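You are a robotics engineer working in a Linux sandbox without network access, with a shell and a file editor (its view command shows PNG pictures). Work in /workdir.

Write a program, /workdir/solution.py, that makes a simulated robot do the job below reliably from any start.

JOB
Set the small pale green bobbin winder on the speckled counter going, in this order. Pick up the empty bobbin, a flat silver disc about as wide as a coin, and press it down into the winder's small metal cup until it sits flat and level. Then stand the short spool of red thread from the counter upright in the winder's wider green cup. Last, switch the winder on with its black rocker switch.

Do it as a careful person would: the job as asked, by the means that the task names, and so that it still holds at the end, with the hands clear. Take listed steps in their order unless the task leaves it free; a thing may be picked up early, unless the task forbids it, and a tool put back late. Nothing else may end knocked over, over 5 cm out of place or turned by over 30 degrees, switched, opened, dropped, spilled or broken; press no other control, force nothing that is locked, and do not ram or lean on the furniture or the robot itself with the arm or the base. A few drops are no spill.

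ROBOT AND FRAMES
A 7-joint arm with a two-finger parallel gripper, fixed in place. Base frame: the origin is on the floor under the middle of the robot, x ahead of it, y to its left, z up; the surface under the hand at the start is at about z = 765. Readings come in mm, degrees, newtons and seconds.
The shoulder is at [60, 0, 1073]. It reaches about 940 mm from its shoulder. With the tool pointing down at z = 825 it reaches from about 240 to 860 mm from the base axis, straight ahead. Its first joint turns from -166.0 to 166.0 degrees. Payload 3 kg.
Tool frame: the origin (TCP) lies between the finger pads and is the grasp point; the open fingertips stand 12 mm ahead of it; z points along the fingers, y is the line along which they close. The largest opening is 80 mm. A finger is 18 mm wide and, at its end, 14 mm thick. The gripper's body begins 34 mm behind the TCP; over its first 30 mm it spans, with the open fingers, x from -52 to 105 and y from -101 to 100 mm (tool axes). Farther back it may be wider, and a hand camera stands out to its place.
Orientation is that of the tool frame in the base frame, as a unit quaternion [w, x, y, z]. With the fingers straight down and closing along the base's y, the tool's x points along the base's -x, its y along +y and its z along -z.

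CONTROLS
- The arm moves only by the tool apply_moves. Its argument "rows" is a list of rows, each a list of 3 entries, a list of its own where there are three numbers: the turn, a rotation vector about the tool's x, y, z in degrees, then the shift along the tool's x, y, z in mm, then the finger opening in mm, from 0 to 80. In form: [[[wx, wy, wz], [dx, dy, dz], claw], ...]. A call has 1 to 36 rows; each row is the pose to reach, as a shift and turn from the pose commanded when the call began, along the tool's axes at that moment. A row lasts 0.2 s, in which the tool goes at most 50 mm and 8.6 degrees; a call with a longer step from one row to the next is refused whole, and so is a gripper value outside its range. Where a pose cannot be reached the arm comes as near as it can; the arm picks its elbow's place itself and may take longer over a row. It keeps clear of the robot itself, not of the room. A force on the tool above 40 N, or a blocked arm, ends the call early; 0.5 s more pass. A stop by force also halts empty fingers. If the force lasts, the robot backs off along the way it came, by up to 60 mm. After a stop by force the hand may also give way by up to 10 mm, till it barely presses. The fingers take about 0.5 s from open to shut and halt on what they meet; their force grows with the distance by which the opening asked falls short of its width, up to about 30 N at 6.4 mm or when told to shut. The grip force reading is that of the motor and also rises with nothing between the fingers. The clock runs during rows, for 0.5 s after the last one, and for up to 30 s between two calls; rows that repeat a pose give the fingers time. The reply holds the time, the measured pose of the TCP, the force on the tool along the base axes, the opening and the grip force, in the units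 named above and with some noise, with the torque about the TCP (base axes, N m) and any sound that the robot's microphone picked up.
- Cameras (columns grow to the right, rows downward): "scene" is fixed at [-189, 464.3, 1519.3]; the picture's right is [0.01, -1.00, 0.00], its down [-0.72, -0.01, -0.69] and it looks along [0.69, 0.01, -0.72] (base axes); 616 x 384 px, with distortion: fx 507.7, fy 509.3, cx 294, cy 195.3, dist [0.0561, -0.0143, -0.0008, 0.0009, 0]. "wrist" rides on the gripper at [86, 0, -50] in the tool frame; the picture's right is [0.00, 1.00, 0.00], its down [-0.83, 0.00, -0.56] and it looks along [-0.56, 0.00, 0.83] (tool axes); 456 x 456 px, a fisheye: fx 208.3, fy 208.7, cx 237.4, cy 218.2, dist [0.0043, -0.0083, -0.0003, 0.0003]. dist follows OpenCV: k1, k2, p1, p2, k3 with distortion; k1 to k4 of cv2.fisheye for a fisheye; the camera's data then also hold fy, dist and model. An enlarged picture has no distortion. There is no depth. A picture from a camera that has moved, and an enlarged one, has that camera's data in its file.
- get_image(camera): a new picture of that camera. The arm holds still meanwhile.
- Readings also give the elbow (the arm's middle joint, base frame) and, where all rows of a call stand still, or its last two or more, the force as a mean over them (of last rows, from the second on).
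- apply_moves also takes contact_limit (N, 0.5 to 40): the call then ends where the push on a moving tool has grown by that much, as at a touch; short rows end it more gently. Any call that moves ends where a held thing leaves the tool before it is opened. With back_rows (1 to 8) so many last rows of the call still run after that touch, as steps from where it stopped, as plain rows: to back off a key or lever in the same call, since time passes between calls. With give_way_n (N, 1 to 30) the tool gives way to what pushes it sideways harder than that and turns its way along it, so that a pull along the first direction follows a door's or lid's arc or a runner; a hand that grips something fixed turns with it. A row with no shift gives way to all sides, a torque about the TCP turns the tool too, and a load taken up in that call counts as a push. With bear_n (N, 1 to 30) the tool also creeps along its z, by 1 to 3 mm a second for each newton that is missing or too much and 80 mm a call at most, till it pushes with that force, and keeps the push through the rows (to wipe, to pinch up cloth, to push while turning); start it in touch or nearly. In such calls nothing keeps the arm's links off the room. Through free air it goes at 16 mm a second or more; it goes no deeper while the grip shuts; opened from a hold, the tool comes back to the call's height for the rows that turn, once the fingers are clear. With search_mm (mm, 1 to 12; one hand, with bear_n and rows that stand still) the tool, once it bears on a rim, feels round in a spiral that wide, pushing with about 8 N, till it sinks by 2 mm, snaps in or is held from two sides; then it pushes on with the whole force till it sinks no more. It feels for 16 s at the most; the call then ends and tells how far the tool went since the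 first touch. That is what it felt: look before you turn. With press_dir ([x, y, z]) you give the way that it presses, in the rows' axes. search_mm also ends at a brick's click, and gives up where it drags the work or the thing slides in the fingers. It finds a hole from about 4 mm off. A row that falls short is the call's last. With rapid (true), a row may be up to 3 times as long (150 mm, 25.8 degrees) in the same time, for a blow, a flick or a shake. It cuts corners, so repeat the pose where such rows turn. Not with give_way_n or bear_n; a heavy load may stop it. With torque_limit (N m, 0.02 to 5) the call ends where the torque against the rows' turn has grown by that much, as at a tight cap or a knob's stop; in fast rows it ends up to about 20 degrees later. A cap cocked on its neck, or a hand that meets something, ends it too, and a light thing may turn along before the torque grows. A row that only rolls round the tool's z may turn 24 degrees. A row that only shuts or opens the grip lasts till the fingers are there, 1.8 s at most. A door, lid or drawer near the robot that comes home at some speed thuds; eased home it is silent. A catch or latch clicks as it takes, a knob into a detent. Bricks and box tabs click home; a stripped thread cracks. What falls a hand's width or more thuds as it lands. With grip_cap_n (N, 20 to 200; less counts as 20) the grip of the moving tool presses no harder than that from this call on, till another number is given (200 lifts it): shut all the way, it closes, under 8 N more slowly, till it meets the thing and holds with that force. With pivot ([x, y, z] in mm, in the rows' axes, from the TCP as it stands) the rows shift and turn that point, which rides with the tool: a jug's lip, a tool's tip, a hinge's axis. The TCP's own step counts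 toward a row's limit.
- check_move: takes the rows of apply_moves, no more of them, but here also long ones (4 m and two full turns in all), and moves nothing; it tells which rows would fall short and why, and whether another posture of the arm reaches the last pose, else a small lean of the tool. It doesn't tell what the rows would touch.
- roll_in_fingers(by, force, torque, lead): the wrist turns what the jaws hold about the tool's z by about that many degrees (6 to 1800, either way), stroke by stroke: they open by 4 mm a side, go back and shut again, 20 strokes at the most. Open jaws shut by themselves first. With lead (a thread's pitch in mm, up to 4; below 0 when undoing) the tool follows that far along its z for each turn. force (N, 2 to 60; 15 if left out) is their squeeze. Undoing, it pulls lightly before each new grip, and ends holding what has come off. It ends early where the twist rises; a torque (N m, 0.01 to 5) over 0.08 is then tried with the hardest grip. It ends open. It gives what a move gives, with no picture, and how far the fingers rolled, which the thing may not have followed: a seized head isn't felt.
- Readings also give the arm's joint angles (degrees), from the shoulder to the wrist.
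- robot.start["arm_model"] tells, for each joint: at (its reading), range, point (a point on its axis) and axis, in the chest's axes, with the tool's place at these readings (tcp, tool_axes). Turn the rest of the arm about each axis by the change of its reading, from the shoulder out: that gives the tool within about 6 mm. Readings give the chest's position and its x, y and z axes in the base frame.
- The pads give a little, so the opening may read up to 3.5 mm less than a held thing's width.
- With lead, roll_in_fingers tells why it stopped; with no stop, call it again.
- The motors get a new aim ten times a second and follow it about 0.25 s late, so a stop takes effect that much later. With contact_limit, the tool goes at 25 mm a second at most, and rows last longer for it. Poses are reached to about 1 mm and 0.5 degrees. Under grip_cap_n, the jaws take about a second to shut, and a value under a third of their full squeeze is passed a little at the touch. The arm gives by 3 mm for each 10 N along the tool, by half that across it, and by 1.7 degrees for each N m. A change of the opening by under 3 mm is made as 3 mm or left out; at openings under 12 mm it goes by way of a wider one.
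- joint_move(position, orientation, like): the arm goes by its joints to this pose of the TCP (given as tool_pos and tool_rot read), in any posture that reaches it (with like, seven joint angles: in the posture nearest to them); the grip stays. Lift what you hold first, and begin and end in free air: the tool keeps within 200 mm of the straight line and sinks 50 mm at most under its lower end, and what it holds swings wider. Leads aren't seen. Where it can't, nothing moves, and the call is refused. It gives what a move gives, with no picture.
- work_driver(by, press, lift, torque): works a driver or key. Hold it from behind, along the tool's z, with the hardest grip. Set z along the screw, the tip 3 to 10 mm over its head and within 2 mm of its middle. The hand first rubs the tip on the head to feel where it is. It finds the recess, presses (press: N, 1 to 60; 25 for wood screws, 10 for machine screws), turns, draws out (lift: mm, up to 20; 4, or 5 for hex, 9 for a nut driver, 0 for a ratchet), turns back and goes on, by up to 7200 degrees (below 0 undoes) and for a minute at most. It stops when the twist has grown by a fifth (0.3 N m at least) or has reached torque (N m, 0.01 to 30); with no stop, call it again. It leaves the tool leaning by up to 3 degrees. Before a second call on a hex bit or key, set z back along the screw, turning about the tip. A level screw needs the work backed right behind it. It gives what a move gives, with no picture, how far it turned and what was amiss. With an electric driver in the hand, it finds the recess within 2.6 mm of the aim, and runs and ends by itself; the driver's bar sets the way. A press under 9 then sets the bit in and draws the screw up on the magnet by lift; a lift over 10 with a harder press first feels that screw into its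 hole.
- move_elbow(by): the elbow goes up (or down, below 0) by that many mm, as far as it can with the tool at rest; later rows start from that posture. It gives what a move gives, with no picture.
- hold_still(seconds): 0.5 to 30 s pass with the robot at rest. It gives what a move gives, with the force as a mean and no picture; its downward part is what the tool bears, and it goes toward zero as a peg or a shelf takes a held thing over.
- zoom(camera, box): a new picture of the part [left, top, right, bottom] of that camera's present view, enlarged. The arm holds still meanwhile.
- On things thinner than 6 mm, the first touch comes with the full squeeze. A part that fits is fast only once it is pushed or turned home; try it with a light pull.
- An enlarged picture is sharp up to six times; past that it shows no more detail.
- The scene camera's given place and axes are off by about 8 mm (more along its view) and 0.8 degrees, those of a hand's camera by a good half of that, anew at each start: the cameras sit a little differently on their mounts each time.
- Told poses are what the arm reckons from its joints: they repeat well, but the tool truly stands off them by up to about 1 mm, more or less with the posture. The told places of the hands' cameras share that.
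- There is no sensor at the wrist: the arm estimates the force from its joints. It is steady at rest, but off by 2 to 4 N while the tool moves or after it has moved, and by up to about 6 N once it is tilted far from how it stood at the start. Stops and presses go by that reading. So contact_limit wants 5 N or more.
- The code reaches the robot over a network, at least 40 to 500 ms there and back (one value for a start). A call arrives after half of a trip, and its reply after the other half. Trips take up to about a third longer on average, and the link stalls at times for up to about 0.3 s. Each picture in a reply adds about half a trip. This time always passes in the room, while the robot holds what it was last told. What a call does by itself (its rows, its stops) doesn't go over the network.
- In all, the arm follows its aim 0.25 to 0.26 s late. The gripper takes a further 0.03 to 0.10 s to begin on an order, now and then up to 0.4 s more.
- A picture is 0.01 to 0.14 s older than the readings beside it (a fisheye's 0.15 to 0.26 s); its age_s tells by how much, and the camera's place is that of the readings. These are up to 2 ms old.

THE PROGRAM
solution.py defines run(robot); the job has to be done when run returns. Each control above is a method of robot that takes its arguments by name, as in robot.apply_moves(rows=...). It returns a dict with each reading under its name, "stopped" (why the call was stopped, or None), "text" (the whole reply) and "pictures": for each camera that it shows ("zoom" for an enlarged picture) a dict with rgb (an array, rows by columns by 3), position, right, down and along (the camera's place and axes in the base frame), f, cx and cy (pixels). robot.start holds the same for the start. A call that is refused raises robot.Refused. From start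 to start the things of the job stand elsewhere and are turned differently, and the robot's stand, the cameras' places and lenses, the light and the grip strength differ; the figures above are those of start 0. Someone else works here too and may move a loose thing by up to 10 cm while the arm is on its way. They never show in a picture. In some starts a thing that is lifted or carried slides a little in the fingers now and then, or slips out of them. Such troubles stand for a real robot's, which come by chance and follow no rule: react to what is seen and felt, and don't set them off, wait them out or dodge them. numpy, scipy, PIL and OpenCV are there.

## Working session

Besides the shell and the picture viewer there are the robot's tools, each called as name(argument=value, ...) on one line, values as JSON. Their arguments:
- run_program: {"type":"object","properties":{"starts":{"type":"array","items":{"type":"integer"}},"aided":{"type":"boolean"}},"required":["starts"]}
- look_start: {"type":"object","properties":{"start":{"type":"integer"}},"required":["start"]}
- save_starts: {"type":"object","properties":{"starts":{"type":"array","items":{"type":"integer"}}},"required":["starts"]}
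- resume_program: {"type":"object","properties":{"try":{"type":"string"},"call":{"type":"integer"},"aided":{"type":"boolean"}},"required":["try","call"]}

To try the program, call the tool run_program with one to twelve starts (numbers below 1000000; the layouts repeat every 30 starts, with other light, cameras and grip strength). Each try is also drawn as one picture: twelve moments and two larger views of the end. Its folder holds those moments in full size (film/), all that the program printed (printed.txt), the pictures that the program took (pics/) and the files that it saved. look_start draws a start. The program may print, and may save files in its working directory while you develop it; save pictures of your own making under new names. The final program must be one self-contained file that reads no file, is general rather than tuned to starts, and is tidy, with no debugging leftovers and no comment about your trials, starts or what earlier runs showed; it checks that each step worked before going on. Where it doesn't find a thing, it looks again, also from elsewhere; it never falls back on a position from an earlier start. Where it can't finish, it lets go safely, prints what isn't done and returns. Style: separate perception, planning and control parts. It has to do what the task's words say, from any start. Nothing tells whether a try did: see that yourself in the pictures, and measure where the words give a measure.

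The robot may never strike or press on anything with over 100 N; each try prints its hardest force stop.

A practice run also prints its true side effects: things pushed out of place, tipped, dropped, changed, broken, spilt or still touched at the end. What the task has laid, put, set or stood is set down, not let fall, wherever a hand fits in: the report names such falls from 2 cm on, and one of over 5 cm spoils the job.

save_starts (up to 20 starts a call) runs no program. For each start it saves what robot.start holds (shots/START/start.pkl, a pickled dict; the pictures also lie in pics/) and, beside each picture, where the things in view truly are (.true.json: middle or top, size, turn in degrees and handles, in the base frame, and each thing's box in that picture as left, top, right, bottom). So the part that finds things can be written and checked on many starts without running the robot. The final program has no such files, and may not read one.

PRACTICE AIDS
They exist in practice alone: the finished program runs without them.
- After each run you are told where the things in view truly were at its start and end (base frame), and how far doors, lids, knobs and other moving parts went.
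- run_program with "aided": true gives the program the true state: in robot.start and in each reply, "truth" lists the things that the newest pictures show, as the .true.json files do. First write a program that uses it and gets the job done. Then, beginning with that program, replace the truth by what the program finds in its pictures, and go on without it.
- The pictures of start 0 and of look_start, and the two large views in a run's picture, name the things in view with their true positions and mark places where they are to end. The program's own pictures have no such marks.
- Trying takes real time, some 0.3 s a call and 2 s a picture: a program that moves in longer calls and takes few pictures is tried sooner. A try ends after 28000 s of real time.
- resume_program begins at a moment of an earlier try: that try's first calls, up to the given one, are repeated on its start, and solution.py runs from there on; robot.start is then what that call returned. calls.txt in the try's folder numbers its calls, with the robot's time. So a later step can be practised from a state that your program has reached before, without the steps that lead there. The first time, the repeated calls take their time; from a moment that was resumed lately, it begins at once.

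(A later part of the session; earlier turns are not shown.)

```bash
cd /workdir && cat src/p3_planning.py src/p3b_planner.py
```

```text
# ======================================================================================================
# Planning
# ======================================================================================================

class Solid:
    """An upright box in a frame, widened all round by a radius."""

    def __init__(self, frame, xs, ys, zs, radius=0.0):
        self.frame, self.radius = frame, radius
        self.low, self.high = np.array([xs, ys, zs], float).T

    def beside_and_height(self, points):
        local = self.frame.to_local(points)
        x, y = (np.maximum(self.low[k] - local[..., k], local[..., k] - self.high[k]) for k in (0, 1))
        beside = np.hypot(np.maximum(x, 0), np.maximum(y, 0)) + np.minimum(np.maximum(x, y), 0)
        return beside - self.radius, local[..., 2]

    def distance(self, points):
        beside, z = self.beside_and_height(points)
        over = np.maximum(self.low[2] - z, z - self.high[2])
        return np.hypot(np.maximum(beside, 0), np.maximum(over, 0)) + np.minimum(np.maximum(beside, over), 0)

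    def lift_to_clear(self, points, reach):
        """How far each point has to rise to be out of that reach of the solid."""
        beside, z = self.beside_and_height(points)
        over = np.sqrt(np.maximum(reach ** 2 - np.maximum(beside, 0) ** 2, 0))
        return np.where((beside < reach) & (z > self.low[2] - over), np.maximum(self.high[2] + over - z, 0), 0)


class World:
    """What has been seen so far: the winder's frame, the appliances beside it and the loose things."""
    TALLEST = 320.0

    def __init__(self, winder):
        self.winder, self.things, self.appliances = winder, {}, None

    def note(self, kind, thing):
        """Keeps where a thing is; with None, forgets it."""
        self.things.pop(kind, None)
        if thing is not None:
            self.things[kind] = thing

    def place_appliances(self, handwheel, button):
        """The sewing machine is known by its handwheel, the laminator by its button; both stand along the counter."""
        self.appliances = []
        if handwheel is not None:
            at = Frame(handwheel, self.winder.yaw)
            self.appliances += [Solid(at, (-412, -7), (-116, 140), (0, 74)), Solid(at, (-412, -14), (-66, 65), (0, 285)),
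                                Solid(at, (-14, 13), (-39, 39), (182, 258)), Solid(at, (-104, -50), (-89, -65), (123, 177)),
                                Solid(at, (-122, -122), (10, 10), (0, 328), 25)]
        if button is not None:
            at = Frame(button, self.winder.yaw)
            self.appliances += [Solid(at, (-22, 298), (-69, 51), (0, 97)), Solid(at, (13, 263), (-269, 251), (0, 34))]

    def solids(self, *without):
        """Everything to keep off. Until the appliances are placed, so is all space in which they might stand."""
        at, wide = self.winder, (-2000, 2000)
        groups = {
            "counter": [Solid(at, wide, wide, (-500, self.TALLEST if self.appliances is None else 0))],
            "behind the winder": [Solid(at, wide, (190, 900), (0, 900)), Solid(at, wide, (90, 900), (360, 900))],
            "appliances": self.appliances or [],
            "winder": [Solid(at, (-57, 57), (-37, 37), (0, WINDER_TOP), 8), Solid(at, (-7, 7), (-37, -13), (0, 54)),
                       Solid(at, (0, 0), (30, 30), (0, 58), 3),
                       *(Solid(at, (cup.x,) * 2, (cup.y,) * 2, (0, cup.rim), cup.outer) for cup in (METAL_CUP, GREEN_CUP))]}
        for kind, thing in self.things.items():
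            along, top = kind.height / 2 * np.hypot(*thing.axis[:2]), thing.surface()[:, 2].max() - COUNTER_Z
            groups[kind] = [Solid(Frame(thing.centre, heading(thing.axis)), (-along, along), (0, 0), (0, top), kind.radius)]
        return [solid for name, group in groups.items() if name not in without for solid in group]

    def at_cup(self, cup, points, reach=22.0):
        return np.linalg.norm(self.winder.to_local(points)[..., :2] - (cup.x, cup.y), axis=-1) < reach

    def support(self, points):
        """The height at which a small thing comes to rest under each point."""
        on_winder = np.all(abs(self.winder.to_local(points)[..., :2]) < WINDER_HALF, axis=-1)
        return COUNTER_Z + np.select([self.at_cup(METAL_CUP, points, 3.5), self.at_cup(METAL_CUP, points), on_winder],
                                     [METAL_CUP.floor, (METAL_CUP.floor + METAL_CUP.rim) / 2, WINDER_TOP], 0.0)

    def in_work_area(self, points):
        x, y = np.moveaxis(self.winder.to_local(points)[..., :2], -1, 0)
        free = (abs(x) < 400) & (-440 < y) & (y < 130)
        for solid in self.appliances or []:
            if solid.low[2] == 0:
                free &= solid.beside_and_height(points)[0] > 0
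        return free

    def seats(self, thing):
        """Whether the thing stands in its cup."""
        kind, cup = thing.kind, thing.kind.cup
        off = self.winder.to_local(thing.foot) - cup.at(cup.floor)
        return thing.tilt < 8 and np.hypot(*off[:2]) < cup.inner - kind.radius + 1.3 and abs(off[2]) < 3.5


def box_balls(xs, ys, zs, spacing=15.0):
    """Points (balls of no radius) all over the surface of a box."""
    ticks = [np.linspace(a, b, int(np.ceil(abs(b - a) / spacing)) + 1) for a, b in (xs, ys, zs)]
    grid = np.array(list(itertools.product(*ticks)))
    outer = np.any([np.isin(grid[:, k], (t[0], t[-1])) for k, t in enumerate(ticks)], axis=0)
    return np.column_stack([grid[outer], np.zeros(outer.sum())])


HAND_BALLS = np.vstack([
    box_balls((-22, 22), (-101, 101), (-34, -60)), box_balls((-32, 32), (-102, 102), (-62, -104), 22),
    box_balls((-53, -32), (-22, 22), (-48, -96)), box_balls((74, 107), (-15, 15), (-42, -80)),
    [[x, 0, z, 9] for x, z in ((35, -100), (50, -92), (65, -82))],
    [[0, y, -128, 28] for y in (-45, -70)], [[0, y, -115, 12] for y in (55, 75, 92)],
    [[0, 0, z, 48] for z in (-130, -160, -190, -220, -245)]])


def finger_balls(opening):
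    half = opening / 2
    return np.vstack([box_balls(xs, (side * half, side * (half + thick)), zs, 9)
                      for side in (-1, 1) for xs, thick, zs in (((-9, 9), 14, (-6, 12)), ((-11, 11), 26, (-34, -14)))])


def tip_drop(pitch):
    """How far the lowest edge of the fingertips hangs under the TCP."""
    return FINGERTIP * np.cos(np.radians(pitch)) + 9.0 * abs(np.sin(np.radians(pitch)))


def riding(balls, poses):
    """Where balls that ride on the tool are at each pose."""
    return np.array([pose.p + balls[:, :3] @ pose.axes.T for pose in poses])


def gap(balls, poses, solids):
    """For each pose, the least distance from the balls on the tool to the solids."""
    points = riding(balls, poses)
    return np.min([(solid.distance(points) - balls[:, 3]).min(axis=1) for solid in solids], axis=0)


class ArmModel:
    """Predicts the arm's posture along a route, assuming that the joints move as little as they can."""
    FOREARM = np.array([  # across the wrist, along the forearm, radius
        (0, 0, 56), (45, 0, 54), (80, 0, 54), (90, -50, 42), (85, -95, 42), (70, -140, 44), (35, -185, 54),
        (0, -225, 58), (0, -290, 58)], float)
    LEAST_ELBOW_BEND = 48.0

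    def __init__(self, start):
        model, chest = start["arm_model"], np.array(start["chest position"])
        self.at, self.limits = np.array(model["at"]), np.array(model["range"])
        self.points, self.joint_axes = np.array(model["point"]) + chest, unit(np.array(model["axis"]))
        self.tcp, self.tool_axes = np.array(model["tcp"]) + chest, np.array(model["tool_axes"]).T
        self.shoulder = self.points[1]
        self.limits[3, 0] = self.LEAST_ELBOW_BEND

    def forward(self, joints):
        rotation, shift, points, axes = np.eye(3), np.zeros(3), [], []
        for point, axis, angle in zip(self.points, self.joint_axes, joints - self.at):
            points.append(rotation @ point + shift)
            axes.append(rotation @ axis)
            step = turn(axis * angle)
            shift, rotation = shift + rotation @ (point - step @ point), rotation @ step
        return rotation @ self.tcp + shift, rotation @ self.tool_axes, np.array(points), np.array(axes)

    @staticmethod
    def jacobian(tcp, points, axes):
        return np.vstack([np.cross(axes, tcp - points).T / 1000, axes.T])

    def swung(self, joints, pose, third):
        """The posture for the same pose with the elbow swung round until the third joint has that angle."""
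        for _ in range(60):
            tcp, _, points, axes = self.forward(joints)
            idle = np.linalg.svd(self.jacobian(tcp, points, axes))[2][-1]
            step = np.clip((third - joints[2]) / (idle[2] + 1e-9), -4.0, 4.0)
            joints = self.follow(joints + idle * step, [pose])[0]
        return joints

    def follow(self, joints, poses):
        """Returns the last joints, the forearm's balls all along, and the least room to a joint's limit."""
        balls, room = [], np.inf
        for pose in poses:
            target = pose.axes
            for _ in range(2):
                tcp, tool, points, axes = self.forward(joints)
                jacobian = self.jacobian(tcp, points, axes)
                error = np.r_[(pose.p - tcp) / 1000, cv2.Rodrigues(target @ tool.T)[0].ravel()]
                step = jacobian.T @ np.linalg.solve(jacobian @ jacobian.T + 1e-4 * np.eye(6), error)
                joints = joints + np.degrees(step)
            centres = points[5] + self.FOREARM[:, :2] @ axes[[5, 4]]
            balls.append(np.column_stack([centres, self.FOREARM[:, 2]]))
            slack = np.minimum(joints - self.limits[:, 0], self.limits[:, 1] - joints).min()
            room = min(room, slack if np.linalg.norm(error[:3]) < 0.01 else -90.0)
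        return joints, np.array(balls), room



@dataclass(frozen=True, eq=False)
class Plan:
    """A working pose, and the route to the place from which the hand enters it."""
    pose: Pose
    route: list
    opening: float
    cost: float


@dataclass(frozen=True, eq=False)
class Stance:
    """How the arm might stand, to plan from there."""
    pose: Pose
    joints: np.ndarray
    width: float


class Planner:
    """Chooses hand poses and routes that keep the hand, its load and the forearm off the things around.

    A load is a Thing in the tool's frame.
    """
    WIDE_GAP, SAFE_GAP, LEAST_GAP = 25.0, 12.0, 4.0
    HOVER, STAND_OFF, OVER_RIM, OVER_COUNTER = 52.0, 62.0, 16.0, 20.0
    EASY_PITCH, PITCHES_AT_CUP = 20.0, (-12.0, 45.0)

    def __init__(self, arm, model, world):
        self.arm, self.model, self.world = arm, model, world

    def yaws_at(self, p, through=None, step=10.0):
        """Headings of the hand that the last joint allows at a place, spaced so that they pass through the given one."""
        facing = 180.0 + heading(p - self.model.shoulder)
        yaws = (self.world.winder.yaw if through is None else through) + np.arange(-720.0, 721.0, step)
        return yaws[(facing - 115 < yaws) & (yaws < facing + 215)]

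    def facing_winder(self, p, turned=0.0):
        """The heading that has the camera toward the back of the winder."""
        return self.yaws_at(p)[-1] - 60 + wrap(self.world.winder.yaw + 90 - self.yaws_at(p)[-1] + 60) + turned

    def crowding(self, clear):
        return max(0.0, self.WIDE_GAP - clear) + 3 * max(0.0, self.SAFE_GAP - clear)

    def strain(self, joints, poses, clear):
        """The cost of the arm's postures and of the gaps along the poses (None if it won't do), and the last joints."""
        end, forearm, room = self.model.follow(joints, poses)
        clear = min(clear, *((solid.distance(forearm[..., :3]) - forearm[..., 3]).min() for solid in self.world.solids()))
        if room < 2.0 or clear < self.LEAST_GAP:
            return None, end
        return self.crowding(clear) + max(0.0, 10.0 - room) + 0.6 * max(0.0, abs(end[2]) - 45.0), end

    def detours(self, start, goal):
        yield []
        middle = start.towards(goal, 0.5)
        for side in (70, -70):
            yield [middle.shifted(level(heading(goal.p - start.p) + 90) * side)]
        for spot in ((30, -230), (40, -130), (-40, -300)):
            hub = at_height(self.world.winder.to_base((*spot, 0)), max(start.p[2], goal.p[2]))
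            yield [replace(middle, p=hub)]
            yield [replace(start, p=hub), replace(goal, p=hub)]

    def routes(self, goal, opening, load=None):
        """Yields (cost, poses, last joints) for ways to the goal that rise over what is in between, but no higher."""
        start, balls = self.arm.pose, np.vstack([HAND_BALLS, finger_balls(opening)])
        solids, margin = self.world.solids(), self.WIDE_GAP
        if load is not None:
            balls = np.vstack([balls, np.pad(load.surface(), ((0, 0), (0, 1)))])
            solids, margin = self.world.solids(load.kind), self.OVER_RIM
        at_ends = [gap(balls, [start, goal], [solid]).min() for solid in solids]
        if gap(balls, [goal], solids)[0] < 0:
            return
        for vias in self.detours(start, goal):
            line = [start] + steps_through([start, *vias, goal], 16.0, 7.0)
            if load is not None:
                line = [replace(pose, p=at_height(pose.p, min(start.p[2], goal.p[2]))) for pose in line]
            points, lifts, index = riding(balls, line), np.zeros(len(line)), np.arange(len(line))
            lifts[[0, -1]] = start.p[2] - line[0].p[2], goal.p[2] - line[-1].p[2]
            for _ in range(2):
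                lifts += np.max([solid.lift_to_clear(points + UP * lifts[:, None, None],
                                                     balls[:, 3] + np.clip(end - 1.0, 1.0, margin)).max(axis=1)
                                 for solid, end in zip(solids, at_ends)], axis=0)
                lifts = (lifts - 12.0 * np.maximum(abs(index[:, None] - index) - 1, 0)).max(axis=1)
            path = [start, *(pose.shifted(UP * lift) for pose, lift in zip(line, lifts)), goal]
            steps = steps_through(path, 25.0, 10.0)
            clear = min(gap(balls, steps, [solid]).min() + max(0.0, margin - end) for solid, end in zip(solids, at_ends))
            cost, joints = self.strain(self.arm.joints, steps, clear + self.WIDE_GAP - margin)
            if cost is not None and clear > margin - 8.0:
                length = sum(np.linalg.norm(b.p - a.p) for a, b in zip(path, path[1:]))
                cost += 0.04 * (length - np.linalg.norm(goal.p - start.p)) + (0.02 if load is None else 0.2) * lifts.mean()
                yield cost, path[1:], joints
                if cost < 8.0:
                    return

    def route(self, goal, load=None):
        """The best way to the goal with the fingers as they are, or None."""
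        return min(self.routes(goal, self.arm.width, load), key=lambda found: found[0], default=(0, None))[1]

    def choose(self, options, opening, rise, back=0.0, touches=(), load=None, routed=True):
        """The best of (cost, working pose) options. Each is entered from that rise above and that far behind it."""
        if not options:
            return None
        ignored = [name for name in touches if isinstance(name, Kind)] + ([load.kind] if load else [])
        stations = ((0, 0), (0.5, 0), (1, 0), (1, 0.5), (1, 1))[:5 if back else 3]
        poses = [pose.shifted(UP * up * rise - level(pose.yaw) * away * back) for _, pose in options for up, away in stations]
        gaps = np.minimum(gap(HAND_BALLS, poses, self.world.solids(*ignored)),
                          gap(finger_balls(opening), poses, self.world.solids(*ignored, *touches)) + 4.0)
        gaps = gaps.reshape(len(options), -1).min(axis=1)
        queue = [(cost + self.crowding(clear), k, 0, None) for k, ((cost, _), clear) in enumerate(zip(options, gaps))
                 if clear >= self.LEAST_GAP]
        heapq.heapify(queue)
        routings = 0
        while queue:
            cost, k, stage, route = heapq.heappop(queue)
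            pose = options[k][1]
            way_in = [pose.shifted(UP * rise - level(pose.yaw) * back), pose.shifted(UP * rise), pose]
            if stage == (2 if routed else 1):
                return Plan(pose, route, opening, cost + 10)
            if stage == 0:
                near = self.model.follow(self.arm.joints, self.arm.pose.steps_to(way_in[0], 60.0, 20.0))[0]
                found = [(0.0, None, near)]
            else:
                routings += 1
                found = self.routes(way_in[0], opening, load) if routings <= 12 else []
            for effort, route, joints in sorted(found, key=lambda way: way[0]):
                strain = self.strain(joints, steps_through(way_in, 25.0, 10.0), gaps[k])[0]
                if strain is not None:
                    heapq.heappush(queue, (options[k][0] + strain + 0.2 * effort - 10 * stage, k, stage + 1, route))
                    break
        return None

    def elbow_swing(self, hub, make_plan, cost):
        """Joint angles at the hub with the elbow swung aside so that make_plan gets under that cost; or None."""
        joints, best = self.model.follow(self.arm.joints, self.arm.pose.steps_to(hub, 25.0, 10.0))[0], None
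        for third in (25.0, 45.0, 0.0, -30.0):
            swung = self.model.swung(joints, hub, third)
            plan = make_plan(Planner(Stance(hub, swung, self.arm.width), self.model, self.world))
            if plan is not None and plan.cost < cost:
                cost, best = plan.cost - 5.0, swung
        return best

    def grasp(self, thing):
        """A grasp across the thing; where room is short, with the fingers less open and more ways to turn the hand."""
        for spare, step in ((22, 10), (12, 5)):
            options = self.grips_on_end(thing, step) if abs(thing.axis[2]) > 0.978 else self.grips_on_side(thing, step)
            plan = self.choose(options, 2 * thing.kind.radius + spare, self.HOVER, touches=(thing.kind, "counter"))
            if plan is not None:
                return plan
        return None

    def grips_on_end(self, thing, step):
        """Grips on a thing that stands. One that stands on its head is taken so that it can be laid over."""
        options, wanted = [], self.EASY_PITCH if thing.axis[2] > 0 else 50.0
        pitches = range(-10, 41, 10) if step == 10 else range(-20, 56, 5)
        for yaw, pitch in itertools.product(self.yaws_at(thing.centre, step=step), pitches):
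            tcp = at_height(thing.centre + level(yaw) * 0.075 * pitch, thing.lowest + thing.kind.free_foot + tip_drop(pitch))
            cost = 1.1 * abs(pitch - wanted) + 0.05 * abs(yaw - self.facing_winder(tcp, -30))
            options.append((cost + 30 * (not self.PITCHES_AT_CUP[0] <= pitch <= self.PITCHES_AT_CUP[1]), Pose(tcp, yaw, pitch)))
        return options

    def grips_on_side(self, thing, step, only_righting=False):
        """Grips on a thing that lies or leans, best such that the hand can then pitch it upright."""
        kind, options = thing.kind, []
        for yaw, pitch in itertools.product(self.yaws_at(thing.centre, heading(thing.axis), 180.0), range(-10, 51, step)):
            lean = thing.lean(yaw) if kind is SPOOL else -thing.tilt
            left = abs(pitch - lean - np.clip(pitch - lean, -30.0, 45.0))
            tcp = thing.centre + thing.axis * (10.0 if kind is SPOOL and left < kind.safe_lean else 0.0)
            pose = Pose(at_height(tcp, max(tcp[2], thing.lowest + 3.0 + tip_drop(pitch))), yaw, pitch)
            if left < kind.safe_lean:
                options.append((0.5 * left, pose))
            elif not only_righting and (kind is SPOOL or pitch < 25):
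                options.append((80 + abs(pitch - 10), pose))
        return options

    @staticmethod
    def upright_pitch(load):
        return -load.carried_by(Pose(np.zeros(3), 0.0)).lean(0.0)

    def seat(self, load, yaw, pitch):
        """The pose at which the load's foot is on the floor of its cup."""
        cup, pose = load.kind.cup, Pose(np.zeros(3), yaw, pitch)
        return pose.shifted(self.world.winder.to_base(cup.at(cup.floor)) - load.carried_by(pose).foot)

    def insertion(self, load):
        cup, pitch = load.kind.cup, self.upright_pitch(load)
        if not self.PITCHES_AT_CUP[0] <= pitch <= self.PITCHES_AT_CUP[1]:
            return None
        place = self.world.winder.to_base(cup.at(cup.floor))
        options = [(0.15 * abs(yaw - self.facing_winder(place)), self.seat(load, yaw, pitch)) for yaw in self.yaws_at(place)]
        return self.choose(options, 2 * load.kind.radius + 14, cup.rim - cup.floor + self.OVER_RIM, self.STAND_OFF,
                           touches=("winder",), load=load)

    def set_down(self, load):
        """A free place on the counter: upright if the hand can do that, else lying so that the next grasp can."""
        kind, opening, upright = load.kind, 2 * load.kind.radius + 14, self.upright_pitch(load)
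        pitches = np.arange(-30.0, 46.0, 5.0)
        stands = abs(pitches - upright).min() < kind.safe_lean
        off = abs(pitches - upright) if stands else abs(abs(wrap(pitches - upright)) - 90)
        choices = [(off[k], pitches[k]) for k in np.argsort(off)[:5] if not stands or off[k] < kind.safe_lean]
        spots = self.world.winder.to_base(lattice(range(-80, 140, 35), range(-330, -110, 35), (10,)))
        room = np.min([solid.distance(spots) for solid in self.world.solids(kind, "counter")], axis=0)
        for k in np.argsort(0.15 * np.linalg.norm(spots - self.arm.pose.p, axis=1) - np.minimum(room, 90))[:8]:
            options = []
            for yaw in self.yaws_at(spots[k], step=20.0):
                if stands or self.can_be_righted(load.carried_by(Pose(spots[k], yaw, choices[0][1]))):
                    for cost, pitch in choices:
                        lowest = min(load.carried_by(Pose(np.zeros(3), yaw, pitch)).lowest, -tip_drop(pitch))
                        options.append((cost + 0.05 * abs(yaw - self.arm.pose.yaw),
                                        Pose(at_height(spots[k], COUNTER_Z - lowest), yaw, pitch)))
            plan = self.choose(options, opening, self.OVER_COUNTER, touches=("counter",), load=load)
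            if plan is not None:
                return plan
        return None

    def can_be_righted(self, thing):
        """Whether, once it lies on the counter with its present heading, a grip can stand it up."""
        lying = Thing(thing.kind, at_height(thing.centre, COUNTER_Z + thing.kind.radius), level(heading(thing.axis)))
        return self.choose(self.grips_on_side(lying, 10, only_righting=True), 2 * thing.kind.radius + 22, self.HOVER,
                           touches=(thing.kind, "counter"), routed=False) is not None

    def switch_press(self):
        """A pose with the shut fingertips' lowest edge on the rocker's "I" end."""
        place = self.world.winder.to_base(ROCKER_ON_END)
        options = [(cost + 0.15 * abs(yaw - self.facing_winder(place)),
                    Pose(place + UP * tip_drop(pitch) + level(yaw) * (4.3 if pitch == 20 else 1.8), yaw, pitch))
                   for yaw in self.yaws_at(place) for cost, pitch in ((0, 20), (10, 30))]
        return self.choose(options, 0.0, 25.0, touches=("winder",))
```

```bash
cd /workdir && cat src/p4_control.py src/p5_task.py
```

```text
# ======================================================================================================
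# Control
# ======================================================================================================

class Arm:
    """Turns hand poses into calls, and keeps track of the pose that the robot was last told."""
    ROW_TIME, ROW_TURN, MOST_ROWS = 0.2, 8.0, 34

    def __init__(self, robot):
        self.robot, self.reading = robot, robot.start
        self.opening = round(self.width)
        self.pose = Pose(self.position, self.joints[0] - self.joints[6] + 180.0)
        self.adopt_reading()

    @property
    def position(self):
        return np.array(self.reading["tool_pos"])

    @property
    def joints(self):
        return np.array(self.reading["joint angles"])

    @property
    def width(self):
        return self.reading["gripper_width"]

    @property
    def measured(self):
        return self.position, Rotation.from_quat(np.roll(self.reading["tool_rot"], -1)).as_matrix()

    @property
    def measured_pose(self):
        p, axes = self.measured
        yaw = self.pose.yaw + wrap(heading(axes[:, 1]) + 90.0 - self.pose.yaw)
        return Pose(p, yaw, float(np.degrees(np.arctan2(axes[:, 2] @ level(yaw), -axes[2, 2]))))

    def holds(self, kind):
        return -4.0 < self.width - 2 * kind.radius < 2.5

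    def adopt_reading(self):
        self.pose, self.aim_axes = self.measured_pose, self.measured[1]

    def send(self, poses, **guards):
        """One call with a row for each pose. Tells whether it ran to its end."""
        rows = [[np.degrees(Rotation.from_matrix(self.aim_axes.T @ pose.axes).as_rotvec()).tolist(),
                 ((pose.p - self.pose.p) @ self.aim_axes).tolist(), float(self.opening)] for pose in poses]
        self.reading = self.robot.apply_moves(rows=rows, **guards)
        stopped = self.reading["stopped"]
        if stopped:
            poses = sorted(steps_through([self.pose, *poses], 0.25, 0.25),
                           key=lambda pose: -np.linalg.norm(pose.p - self.position))
        self.pose, self.aim_axes = poses[-1], poses[-1].axes
        if (stopped and "row's line" not in stopped) or np.linalg.norm(self.pose.p - self.position) > 5.0:
            self.adopt_reading()
        return not stopped

    def follow(self, path, speed=220.0, **guards):
        """Moves through the poses at that speed. Tells whether it got to the last."""
        fine = steps_through([self.pose, *path], 1.0, 0.4)
        rows, last = [], self.pose
        for pose, after in zip(fine, fine[1:]):
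            if (np.linalg.norm(after.p - last.p) > speed * self.ROW_TIME
                    or np.hypot(after.yaw - last.yaw, after.pitch - last.pitch) > self.ROW_TURN):
                rows.append(pose)
                last = pose
        rows.append(fine[-1])
        while rows:
            count = next((k for k, pose in enumerate(rows) if k >= self.MOST_ROWS or abs(pose.yaw - self.pose.yaw) > 150),
                         len(rows))
            chunk, rows = rows[:count], rows[count:]
            if not self.send(chunk if rows else chunk + chunk[-1:], **guards):
                return False
        return np.linalg.norm(path[-1].p - self.position) < 5.0

    def swing_elbow(self, joints):
        """Takes a posture near these joint angles, asking for more while it falls short. The hand comes back to its pose."""
        before, pose = self.joints, {"position": self.reading["tool_pos"], "orientation": self.reading["tool_rot"]}
        for part in (1.0, 1.5, 2.0, 2.6):
            if (self.joints - before) @ (joints - before) < 0.8 * (joints - before) @ (joints - before):
                self.reading = self.robot.joint_move(**pose, like=(before + part * (joints - before)).tolist())
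        self.adopt_reading()

    def trim(self):
        """Makes up for what the hand stands beside its aim."""
        aim = self.pose.p
        for _ in range(2):
            if apart(aim, self.position) > 0.5:
                self.send([self.pose.shifted(at_height(aim - self.position, 0.0))] * 2)

    def rise(self, by, speed=120.0):
        return self.follow([self.pose.shifted(UP * by)], speed)

    def touch_down(self, z, force):
        """Lowers the hand slowly until it pushes with about that force or has reached that height."""
        self.follow([replace(self.pose, p=at_height(self.pose.p, z))], 10.0, contact_limit=force)

    def grip(self, opening):
        self.opening = opening
        self.send([self.pose] * 3)


# ======================================================================================================
# The job
# ======================================================================================================

class Unfinished(Exception):
    """A step that could not be done, with the reason."""


class Job:
    """The steps of the job, each checked before the next."""
    # Places to look from, in the winder's frame: position, turn from facing the winder's back, pitch.
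    HIGH_VIEWS = (((20, -270, 345), -180, 10), ((20, -250, 345), -90, 0), ((20, -210, 345), 0, 20))
    TOP_VIEW = ((22, -68, 150), 0, 20)
    LOW_VIEWS = (((20, -200, 170), -70, 10), TOP_VIEW)
    SEARCH_VIEWS = (((20, -300, 270), 0, 20), ((20, -200, 250), -170, 10), ((60, -170, 220), -80, 20),
                    ((-20, -260, 200), -130, 20))
    FRONT_VIEW = ((10, -210, 150), 0, 30)
    HUB = (35, -190, 210)
    CARRY_SPEED, MOST_ROUNDS = 100.0, 14

    def __init__(self, robot):
        self.arm = Arm(robot)
        self.eyes = Eyes(robot, self.arm)
        self.world = World(Frame(self.arm.position))
        self.planner = Planner(self.arm, ArmModel(robot.start), self.world)
        self.held = None

    # ---- getting about

    def travel(self, goal):
        if len(self.arm.pose.steps_to(goal, 3.0, 1.0)) == 1:
            return True
        route = self.planner.route(goal)
        return route is not None and self.arm.follow(route)

    def go_look(self, place, turned, pitch):
        p = self.world.winder.to_base(place)
        return self.travel(Pose(p, self.planner.facing_winder(p, turned), pitch))

    def with_good_elbow(self, make_plan):
        """A plan for the empty hand. Where there is none or only a cramped one, the elbow is first swung aside."""
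        plan, p = make_plan(self.planner), self.world.winder.to_base(self.HUB)
        hub = Pose(p, self.planner.facing_winder(p, -60), 10)
        for cramped in (30.0, np.inf, np.inf):
            if plan is not None and plan.cost < cramped:
                break
            joints = self.planner.elbow_swing(hub, make_plan, np.inf if plan is None else plan.cost - 12.0)
            if joints is None:
                break
            if self.travel(hub):
                self.arm.swing_elbow(joints)
            plan = make_plan(self.planner)
        return plan

    def carry(self, route):
        return self.arm.follow(route, self.CARRY_SPEED) and self.arm.holds(self.held.kind)

    # ---- finding things

    def spot_winder(self):
        """The winder's frame to a few cm: from the fixed camera, else from the hand, turned in a half circle."""
        winder = self.eyes.rough_winder("scene") or self.eyes.rough_winder("wrist")
        for bearing in (0, 30, 60, -30, -60):
            if winder is None:
                self.arm.follow([Pose(at_height(level(bearing) * 430, COUNTER_Z + 345), 180.0 + bearing, 10.0)])
                winder = self.eyes.rough_winder("wrist") or self.eyes.rough_winder("scene")
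        if winder is None:
            raise Unfinished("the winder is not in sight")
        return winder

    def survey(self):
        """Finds the winder and what stands around it, and calibrates the hand's camera on the way."""
        world, eyes = self.world, self.eyes
        self.arm.rise(max(0.0, COUNTER_Z + 345 - self.arm.position[2]))
        world.winder = self.spot_winder()
        pictures = []
        for views in (self.HIGH_VIEWS, self.LOW_VIEWS):
            for view in views:
                if self.go_look(*view):
                    pictures.append(eyes.picture())
                    winder, score = find_winder(eyes.view(pictures[-1]))
                    world.winder = winder if score > 1.2 else world.winder
            eyes.mount = calibrate(pictures, world.winder)
            if eyes.mount is None:
                raise Unfinished("the hand's camera could not be calibrated")
            self.note_appliances(pictures)
        self.measure_winder()
        self.note_appliances(pictures)
        for picture in pictures:
            self.note_spools(eyes.view(picture))

    def note_appliances(self, pictures):
        views, near = [self.eyes.view(picture) for picture in pictures[2::-1]], self.world.winder.origin
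        marks = [next((place for place in (find_landmark(view, *mark, near) for view in views) if place is not None), None)
                 for mark in ((PINK, 220, (1500, 16000)), (ORANGE, 95, (180, 700)))]
        self.world.place_appliances(*marks)

    def note_spools(self, view):
        for spool in self.eyes.standing_spools(view, self.world):
            known = self.world.things.get(spool.kind)
            if known is None or apart(known.centre, spool.centre) > 12:
                self.world.things[spool.kind] = spool

    def measure_winder(self):
        for place in (self.TOP_VIEW[0], (25, -110, 140), (0, -60, 170)):
            winder = self.eyes.exact_winder() if self.go_look(place, 0, 20) else None
            if winder is not None:
                self.world.winder = winder
                return
        raise Unfinished("the winder's cups are not in sight")

    def look_into_cup(self, kind):
        """The thing if it is in or on its cup, seen from above."""
        place = self.world.winder.to_base(kind.cup.at(kind.cup.floor + kind.height / 2))
        return self.eyes.inspect(kind, place, self.world, 22) if self.go_look(*self.TOP_VIEW) else None

    def search(self, kind):
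        """Looks for the thing at its cup and then all over the counter, from one place after another."""
        thing, middle = self.look_into_cup(kind), self.world.winder.to_base((20, -180, 0))
        for view in self.SEARCH_VIEWS:
            if thing is None and self.go_look(*view):
                thing = self.eyes.scan(kind, self.world, middle, 300)
        if thing is None:
            raise Unfinished(f"the {kind.name} is not in sight")
        return thing

    def look_again(self, kind, near):
        """Renews what is known of the thing: at that place, else around it. Forgets it if it isn't there."""
        thing = self.eyes.inspect(kind, near, self.world) or self.eyes.scan(kind, self.world, near, 125)
        self.world.note(kind, thing)
        return thing

    # ---- handling things

    def load(self, kind):
        """Gets the thing into its cup, taking it up anew from wherever it is until it is seen to stand there."""
        for _ in range(self.MOST_ROUNDS):
            if kind not in self.world.things:
                self.world.things[kind] = self.search(kind)
            elif self.world.seats(self.world.things[kind]):
                return
            elif self.pick_up(self.world.things[kind]):
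                if not self.insert() and self.arm.holds(kind):
                    self.set_down()
                self.let_go()
        raise Unfinished(f"the {kind.name} did not get into its cup")

    def pick_up(self, thing):
        arm, kind = self.arm, thing.kind
        plan = self.with_good_elbow(lambda planner: planner.grasp(thing))
        if plan is None:
            raise Unfinished(f"the hand does not fit at the {kind.name}")
        arm.opening = plan.opening
        if not arm.follow(plan.route):
            return False
        self.note_spools(self.eyes.look())
        seen = self.look_again(kind, thing.centre)
        if seen is None or np.linalg.norm(seen.centre - thing.centre) > 7 or seen.axis @ thing.axis < 0.99:
            return False
        grasp = plan.pose.shifted(seen.centre - thing.centre)
        arm.follow([grasp.shifted(UP * 35), grasp], 60.0, contact_limit=8)
        if abs(arm.position[2] - grasp.p[2]) < 4:
            arm.grip(0)
        self.held = seen.seen_from(arm.measured_pose)
        if arm.opening == 0 and arm.holds(kind) and self.carry([arm.pose.shifted(UP * self.planner.OVER_COUNTER)]):
            self.world.note(kind, None)
            return True
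        self.let_go()
        return False

    def check_load(self):
        """Looks at the load. Tells whether it still sits in the fingers much as it did."""
        before, now = self.held, self.eyes.load(self.held)
        self.held = now or before
        return now is not None and np.linalg.norm(now.foot - before.foot) < 4.5 and now.axis @ before.axis > 0.996

    def insert(self):
        """Carries the load to its cup and presses it home. Tells whether it went all the way down."""
        arm, world, kind, cup = self.arm, self.world, self.held.kind, self.held.kind.cup
        depth = cup.rim - cup.floor
        self.check_load()
        for _ in range(5):
            plan = self.planner.insertion(self.held)
            if plan is None or not self.carry(plan.route):
                return False
            rim = self.eyes.cup(world.winder, cup)
            if rim is None:
                self.measure_winder()
                continue
            world.winder = Frame(world.winder.origin + rim - world.winder.to_base(cup.at(cup.rim)), world.winder.yaw)
            if not self.check_load():
                continue
            seat = self.planner.seat(self.held, plan.pose.yaw, plan.pose.pitch)
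            if not self.carry([seat.shifted(UP * (depth + self.planner.OVER_RIM))]):
                return False
            if not self.check_load():
                continue
            seat = self.planner.seat(self.held, plan.pose.yaw, plan.pose.pitch)
            if not self.carry([seat.shifted(UP * (depth + 10)), seat.shifted(UP * (depth + 4))]):
                return False
            arm.trim()
            arm.touch_down(seat.p[2] - 5, 8)
            if not arm.holds(kind) or arm.position[2] - seat.p[2] < 0.6 * depth:
                return True
            if not self.carry([seat.shifted(UP * (depth + self.planner.OVER_RIM))]) or kind is BOBBIN:
                return False
            self.check_load()
        return False

    def set_down(self):
        """Puts the load on a free part of the counter, from where it can be taken with a better grip."""
        for _ in range(3):
            plan = self.planner.set_down(self.held)
            if plan is None or not self.carry(plan.route) or self.check_load():
                break
        self.lower_load()

    def lower_load(self):
        if self.arm.holds(self.held.kind):
            foot = min(self.held.carried_by(self.arm.pose).surface(), key=lambda point: point[2])
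            clear = max(0.0, foot[2] - self.world.support(foot) - 20)
            self.arm.follow([self.arm.pose.shifted(-UP * clear)], 25.0, contact_limit=6)
            self.arm.touch_down(self.arm.pose.p[2] - (foot[2] - clear - COUNTER_Z) - 5, 6)

    def let_go(self):
        """Opens the fingers, rises clear and looks where the thing is now."""
        thing, self.held = self.held.carried_by(self.arm.pose), None
        self.arm.grip(max(self.arm.opening, 2 * thing.kind.radius + 14))
        self.arm.rise(58)
        self.world.note(thing.kind, thing)
        support = self.world.support(thing.centre)
        seen = self.look_again(thing.kind, at_height(thing.centre, min(thing.centre[2], support + thing.kind.height / 2)))
        if seen and seen.kind is BOBBIN and self.world.at_cup(METAL_CUP, seen.centre) and not self.world.seats(seen):
            self.world.note(BOBBIN, None)

    def both_seated(self):
        things = {kind: self.look_into_cup(kind) for kind in (BOBBIN, SPOOL)}
        for kind, thing in things.items():
            self.world.note(kind, thing)
        return all(thing is not None and self.world.seats(thing) for thing in things.values())

    def switch_on(self):
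        arm = self.arm
        arm.grip(0)
        for force in (10, 18, 30):
            plan = self.with_good_elbow(Planner.switch_press)
            if plan is not None and arm.follow([*plan.route, plan.pose.shifted(UP * 5)]):
                arm.touch_down(plan.pose.p[2] - 4 - force / 2.5, force)
                arm.rise(35)
            if self.go_look(*self.FRONT_VIEW) and self.eyes.lamp(self.world.winder):
                return
        raise Unfinished("the winder's lamp did not light")

    def withdraw(self):
        """Sets down what is still in the hand and takes the hand clear."""
        if self.held is not None:
            self.set_down()
            self.let_go()
        self.go_look(*self.SEARCH_VIEWS[0])


def run(robot):
    job = Job(robot)
    to_do = ["seat the bobbin in the metal cup", "stand the red spool in the green cup", "switch the winder on"]
    done = 0
    try:
        job.survey()
        for _ in range(3):
            for done, kind in enumerate((BOBBIN, SPOOL)):
                job.load(kind)
            if job.both_seated():
                break
        else:
            done = 0
            raise Unfinished("bobbin and spool do not both stay in their cups")
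        done = 2
        job.switch_on()
        print("Done: the bobbin and the spool are in their cups and the winder runs.")
    except (Unfinished, robot.Refused) as reason:
        job.withdraw()
        print(f"Stopped because {reason}. Not done: {'; '.join(to_do[done:])}.")
```

```bash
cd /workdir && ls dev && cat dev/trace.py dev/scn.py dev/exp_edge.py dev/sub.py dev/tr.sh dev/spottest.py dev/pick.py; ls runs
```

```text
aided.py
base.py
bobtest.py
bobtest2.py
bobtest3.py
bobtest4.py
bobtest5.py
bobtest6.py
bobtest7.py
calib_test.py
coll.py
data.py
edgetest.py
exp_a.py
exp_edge.py
exp_posture.py
exp_search.py
exp_swivel.py
geo1.py
geo2.py
geo3.py
handmap.py
heldtest.py
kin.py
loadtest.py
mont.py
pick.py
plantest.py
rec.py
ring.py
scn.py
show.py
spottest.py
sub.py
tmp.py
tr.sh
trace.py

# ---- development tracing
import pickle as _pk, time as _tm, traceback as _tb
_LOG=[]; _OUT=[]; _ST={'tag':'','truth':None,'F':None,'t':0}
def _say(*a): _OUT.append('%5.1f '%_ST['t']+' '.join(str(x) for x in a))
def _loc(p): return (_ST['F'] or _ST['job'].world.winder).to_local(np.array(p,float)).round(1).tolist()
def _tr(kind):
    t=_ST['truth']
    if not t or kind not in(BOBBIN,SPOOL): return ''
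    x=t[0 if kind is BOBBIN else 2]; return ' TRUE %s tilt %s'%(_loc(x['centre']),x['tilt'])
def _fmt(x):
    if isinstance(x,Thing):
        if np.linalg.norm(x.centre)<150:
            y=x.carried_by(_ST['job'].arm.measured_pose); return 'load%s lean %.1f at %s'%(x.centre.round(1).tolist(),y.lean(_ST['job'].arm.pose.yaw),_loc(y.centre))+_tr(x.kind)
        return '%s %s tilt %.0f hd %.0f'%(x.kind.name,_loc(x.centre),x.tilt,heading(x.axis)-_ST['job'].world.winder.yaw)+_tr(x.kind)
    if isinstance(x,Plan): return 'plan %s cost %.0f yaw %.0f pitch %.0f top %.0f'%(_loc(x.pose.p),x.cost,x.pose.yaw-_ST['job'].world.winder.yaw,x.pose.pitch,max([p.p[2] for p in x.route or [x.pose]])-765)
    if isinstance(x,Frame): return 'frame %s %.1f'%(_loc(x.origin),x.yaw-(_ST['F'].yaw if _ST['F'] else 0))
    if isinstance(x,np.ndarray) and x.shape==(3,): return str(_loc(x))
    if isinstance(x,np.ndarray): return str(x.round(2).tolist())
    if isinstance(x,(tuple,list)): return '('+', '.join(_fmt(y) for y in x)+')'
    if isinstance(x,(float,np.floating)): return '%.2f'%x
    return str(x)
class _Rec:
    def __init__(s,robot): s._r=robot; s.start=robot.start; s.Refused=robot.Refused; _LOG.append(('start',{},robot.start,'')); s.see(robot.start)
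    def see(s,r):
        t=r.get('truth'); _ST['t']=r.get('time_s',_ST['t'])
        if t:
            if _ST['F'] is None: _ST['F']=Frame(np.array(t[1]['top'])-turn(UP*t[1]['yaw'])@[38,5,0],t[1]['yaw'])
            _ST['truth']=t
    def __getattr__(s,n):
        f=getattr(s._r,n)
        def call(**k):
            r=f(**k); _LOG.append((n,k,r,_ST['tag'])); s.see(r)
            if n=='apply_moves' and (r['stopped'] or 'heard' in r['text'] or 'short' in r['text']):
                _say('  #%d'%(len(_LOG)-1),'stop:',(r['stopped'] or '')[:62],_loc(r['tool_pos']),'w',r['gripper_width'],[l for l in r['text'].splitlines() if l.startswith('heard') or 'short' in l])
            return r
        return call
def _wrap(owner,name,show=True,tag=True):
    f=getattr(owner,name) if owner else globals()[name]
    def g(*a,**k):
        old=_ST['tag']
        if tag: _ST['tag']=old+'/'+name+''.join(':'+x.name.split()[-1] for x in a if isinstance(x,Kind))
        t=_tm.process_time()
        try: r=f(*a,**k)
        finally: _ST['tag']=old
        if show: _say('#%d'%(len(_LOG)-1),old.split('/')[-1]+'.'+name,'->',_fmt(r),'(%.0fs)'%(_tm.process_time()-t) if _tm.process_time()-t>3 else '')
        return r
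    setattr(owner,name,g) if owner else globals().__setitem__(name,g)
for _n in('survey','load','pick_up','insert','set_down','let_go','both_seated','switch_on','search','withdraw'): _wrap(Job,_n,_n in('insert','both_seated'))
for _n in('rough_winder','exact_winder','cup','inspect','scan','load','lamp'): _wrap(Eyes,_n)
for _n in('insertion','set_down','switch_press'): _wrap(Planner,_n)
_wrap(None,'calibrate'); _wrap(None,'find_landmark')
_grasp=Planner.grasp
def _g(self,thing):
    r=_grasp(self,thing)
    if isinstance(self.arm,Arm): _say('grasp ->',_fmt(r))
    return r
Planner.grasp=_g
_wrap(Planner,'elbow_swing')
_td=Arm.touch_down
def _t(self,z,force):
    _td(self,z,force); _say('#%d'%(len(_LOG)-1),'touch dz %.1f'%(self.position[2]-z-5),'xy err',(self.position-self.pose.p)[:2].round(1),'joints',self.joints.round())
Arm.touch_down=_t
_ji=Job.__init__
def _j(self,robot): _ji(self,robot); _ST['job']=self
Job.__init__=_j
_run=run
def run(robot):
    rec=_Rec(robot)
    try: _run(rec)
    except Exception: _say(_tb.format_exc()); print(_tb.format_exc()[-600:])
    finally:
        _pk.dump(_LOG,open('log.pkl','wb')); open('trace.txt','w').write('\n'.join(_OUT)+'\n'); np.save('mount.npy',_ST['job'].eyes.mount)

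# ---- dev scenarios: put things into awkward places
def _take(job,kind,pitch):
    old=Planner.grips_on_end
    Planner.grips_on_end=lambda s,t,step:[(c-1.1*abs(p.pitch-20),p) for c,p in old(s,t,5) if p.pitch==pitch] or old(s,t,step)
    try:
        for _ in range(5):
            if kind not in job.world.things: job.world.things[kind]=job.search(kind)
            if job.pick_up(job.world.things[kind]): break
    finally: Planner.grips_on_end=old
    job.check_load()
def _put(job,xy,turned,pitch,z=0.0,drop=0.0,look=True):
    arm=job.arm; F=job.world.winder; p=F.to_base((*xy,0)); pose=Pose(np.zeros(3),job.planner.facing_winder(p,turned),pitch); th=job.held.carried_by(pose)
    low=min(th.lowest,-tip_drop(pitch)); goal=pose.shifted(at_height(p-th.centre,COUNTER_Z+z-low))
    r=job.planner.route(goal.shifted(UP*max(20,drop)),job.held) or [arm.pose.shifted(UP*80),goal.shifted(UP*100),goal.shifted(UP*max(20,drop))]
    job.carry(r)
    if drop: arm.follow([goal.shifted(UP*drop)],40.)
    else: job.carry([goal.shifted(UP*4)]); arm.touch_down(goal.p[2]-4,6)
    _say('PUT')
    if look: job.let_go()
    else: arm.grip(2*job.held.kind.radius+14); arm.rise(58); job.held=None
def _truth(job,k):
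    job.eyes.picture(); return _ST['truth'][k]
def _scenario(prepare):
    survey=Job.survey
    def both(job): survey(job); prepare(job)
    Job.survey=both
def _prep(job):
    _take(job,BOBBIN,45); _put(job,(0,-200),-40,-30,look=False); x=_truth(job,0); print(x); c=np.array(x['centre']); F=job.world.winder
    for turned,pitch,z in((-40,0,72),(-70,10,72),(-100,20,72),(-130,20,80),(-160,20,110),(-10,20,110),(20,10,150),(-40,20,200),(-130,20,220),(-90,20,270),(0,20,270)):
        yaw=job.planner.facing_winder(c,turned); _ST['tag']='edge'
        if job.travel(Pose(at_height(c+level(yaw)*max(0,z-90)*(0.3 if pitch<15 else -0.1),COUNTER_Z+z),yaw,pitch)):
            job.eyes.close_up(c+F.axes@[3,-4,0],32); job.eyes.close_up(c+F.axes@[30,-40,0],100)
    print(_truth(job,0)); raise Unfinished('x')
_scenario(_prep)
def sub(p,old,new):
    p='src/'+p+'.py' if '/' not in p else p
    s=open(p).read(); assert s.count(old)==1,(p,old,s.count(old)); open(p,'w').write(s.replace(old,new))
def between(p,a,b,new):
    p='src/'+p+'.py' if '/' not in p else p
    s=open(p).read(); assert s.count(a)==1,(p,a,s.count(a)); i=s.index(a); j=s.index(b,i) if b else len(s); open(p,'w').write(s[:i]+new+s[j:])
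#!/bin/sh
# compact trace
for r in "$@"; do echo "== $r"; grep -v 'find_landmark\|calibrate\|scan:.*inspect -> None' /workdir/runs/$r/trace.txt | sed 's/stopped in //; s/ tilt 0 hd [-0-9]*//; s/ tilt 0 *$//; s/the force on the tool //; s/\.0,/,/g; s/\.0\]/]/g; s/ \+/ /g' | cut -c1-170; done
import sys,os; sys.path.insert(0,'dev')
from data import *
S=src('p0','p1','p2','p3_')
for run in sys.argv[1:]:
    L=log(run); m=mount_of(S,run); cast=cast_of(S,L); tr=L[0][2]['truth']; F=tframe(S,tr); w=S.World(F); w.place_appliances(F.to_base((-157.5,-101,0)),F.to_base((215,-61,0))); pos=[];neg=[]
    for i,(n,k,r,t) in enumerate(L):
        tr=r.get('truth') or tr
        if n=='zoom' and (t.endswith('scan:bobbin') or (t=='edge' and L[i-1][0]=='zoom')):
            v=S.View(pic(r),m,cast); mid=v.on_level(v.size/2,771); half=0.8*228/v.scale(mid)
            c=mid+S.lattice(S.around(half,1.9),S.around(half,1.9),(0,))@F.axes.T; c[:,2]=w.support(c)+5.85; c=c[w.in_work_area(c)&~w.at_cup(S.METAL_CUP,c)]
            if not len(c): continue
            c=c[v.shows(c,5*v.scale(c[0]))]
            if not len(c): continue
            sp=S.sharp_spots(v,c); b=np.array(tr[0]['centre'])
            if np.linalg.norm((c-b)[:,:2],axis=1).min()<3: pos.append(max([(round(s,2),round(S.apart(p,b))) for s,p in sp if S.apart(p,b)<14],default=0))
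            neg+=[(round(s,2),*F.to_local(p)[:2].round().astype(int).tolist()) for s,p in sp if S.apart(p,b)>=14]
    print(run,'POS',pos,'NEG',sorted(neg)[::-1][:6])
import sys; sys.path.insert(0,'dev')
from data import *
L=log(sys.argv[1]); idx=[int(x) for x in sys.argv[4:]]
mont([pic(L[i][2])['rgb'][...,::-1].copy() for i in idx],'m0.png',int(sys.argv[2]),int(sys.argv[3]),['%d %s'%(i,L[i][3].split('/')[-1]) for i in idx])
003_start0
004_start7
005_start7
006_start21
007_start0
007_start1
007_start2
007_start3
007_start4
007_start5
007_start6
007_start8
011_start100
011_start101
012_start101
012_start107
012_start110
012_start94
013_start94
014_start102
014_start106
014_start90
014_start94
015_start108
015_start111
015_start115
015_start94
016_start115
017_start91
017_start92
017_start93
017_start95
018_start94
019_start94
```

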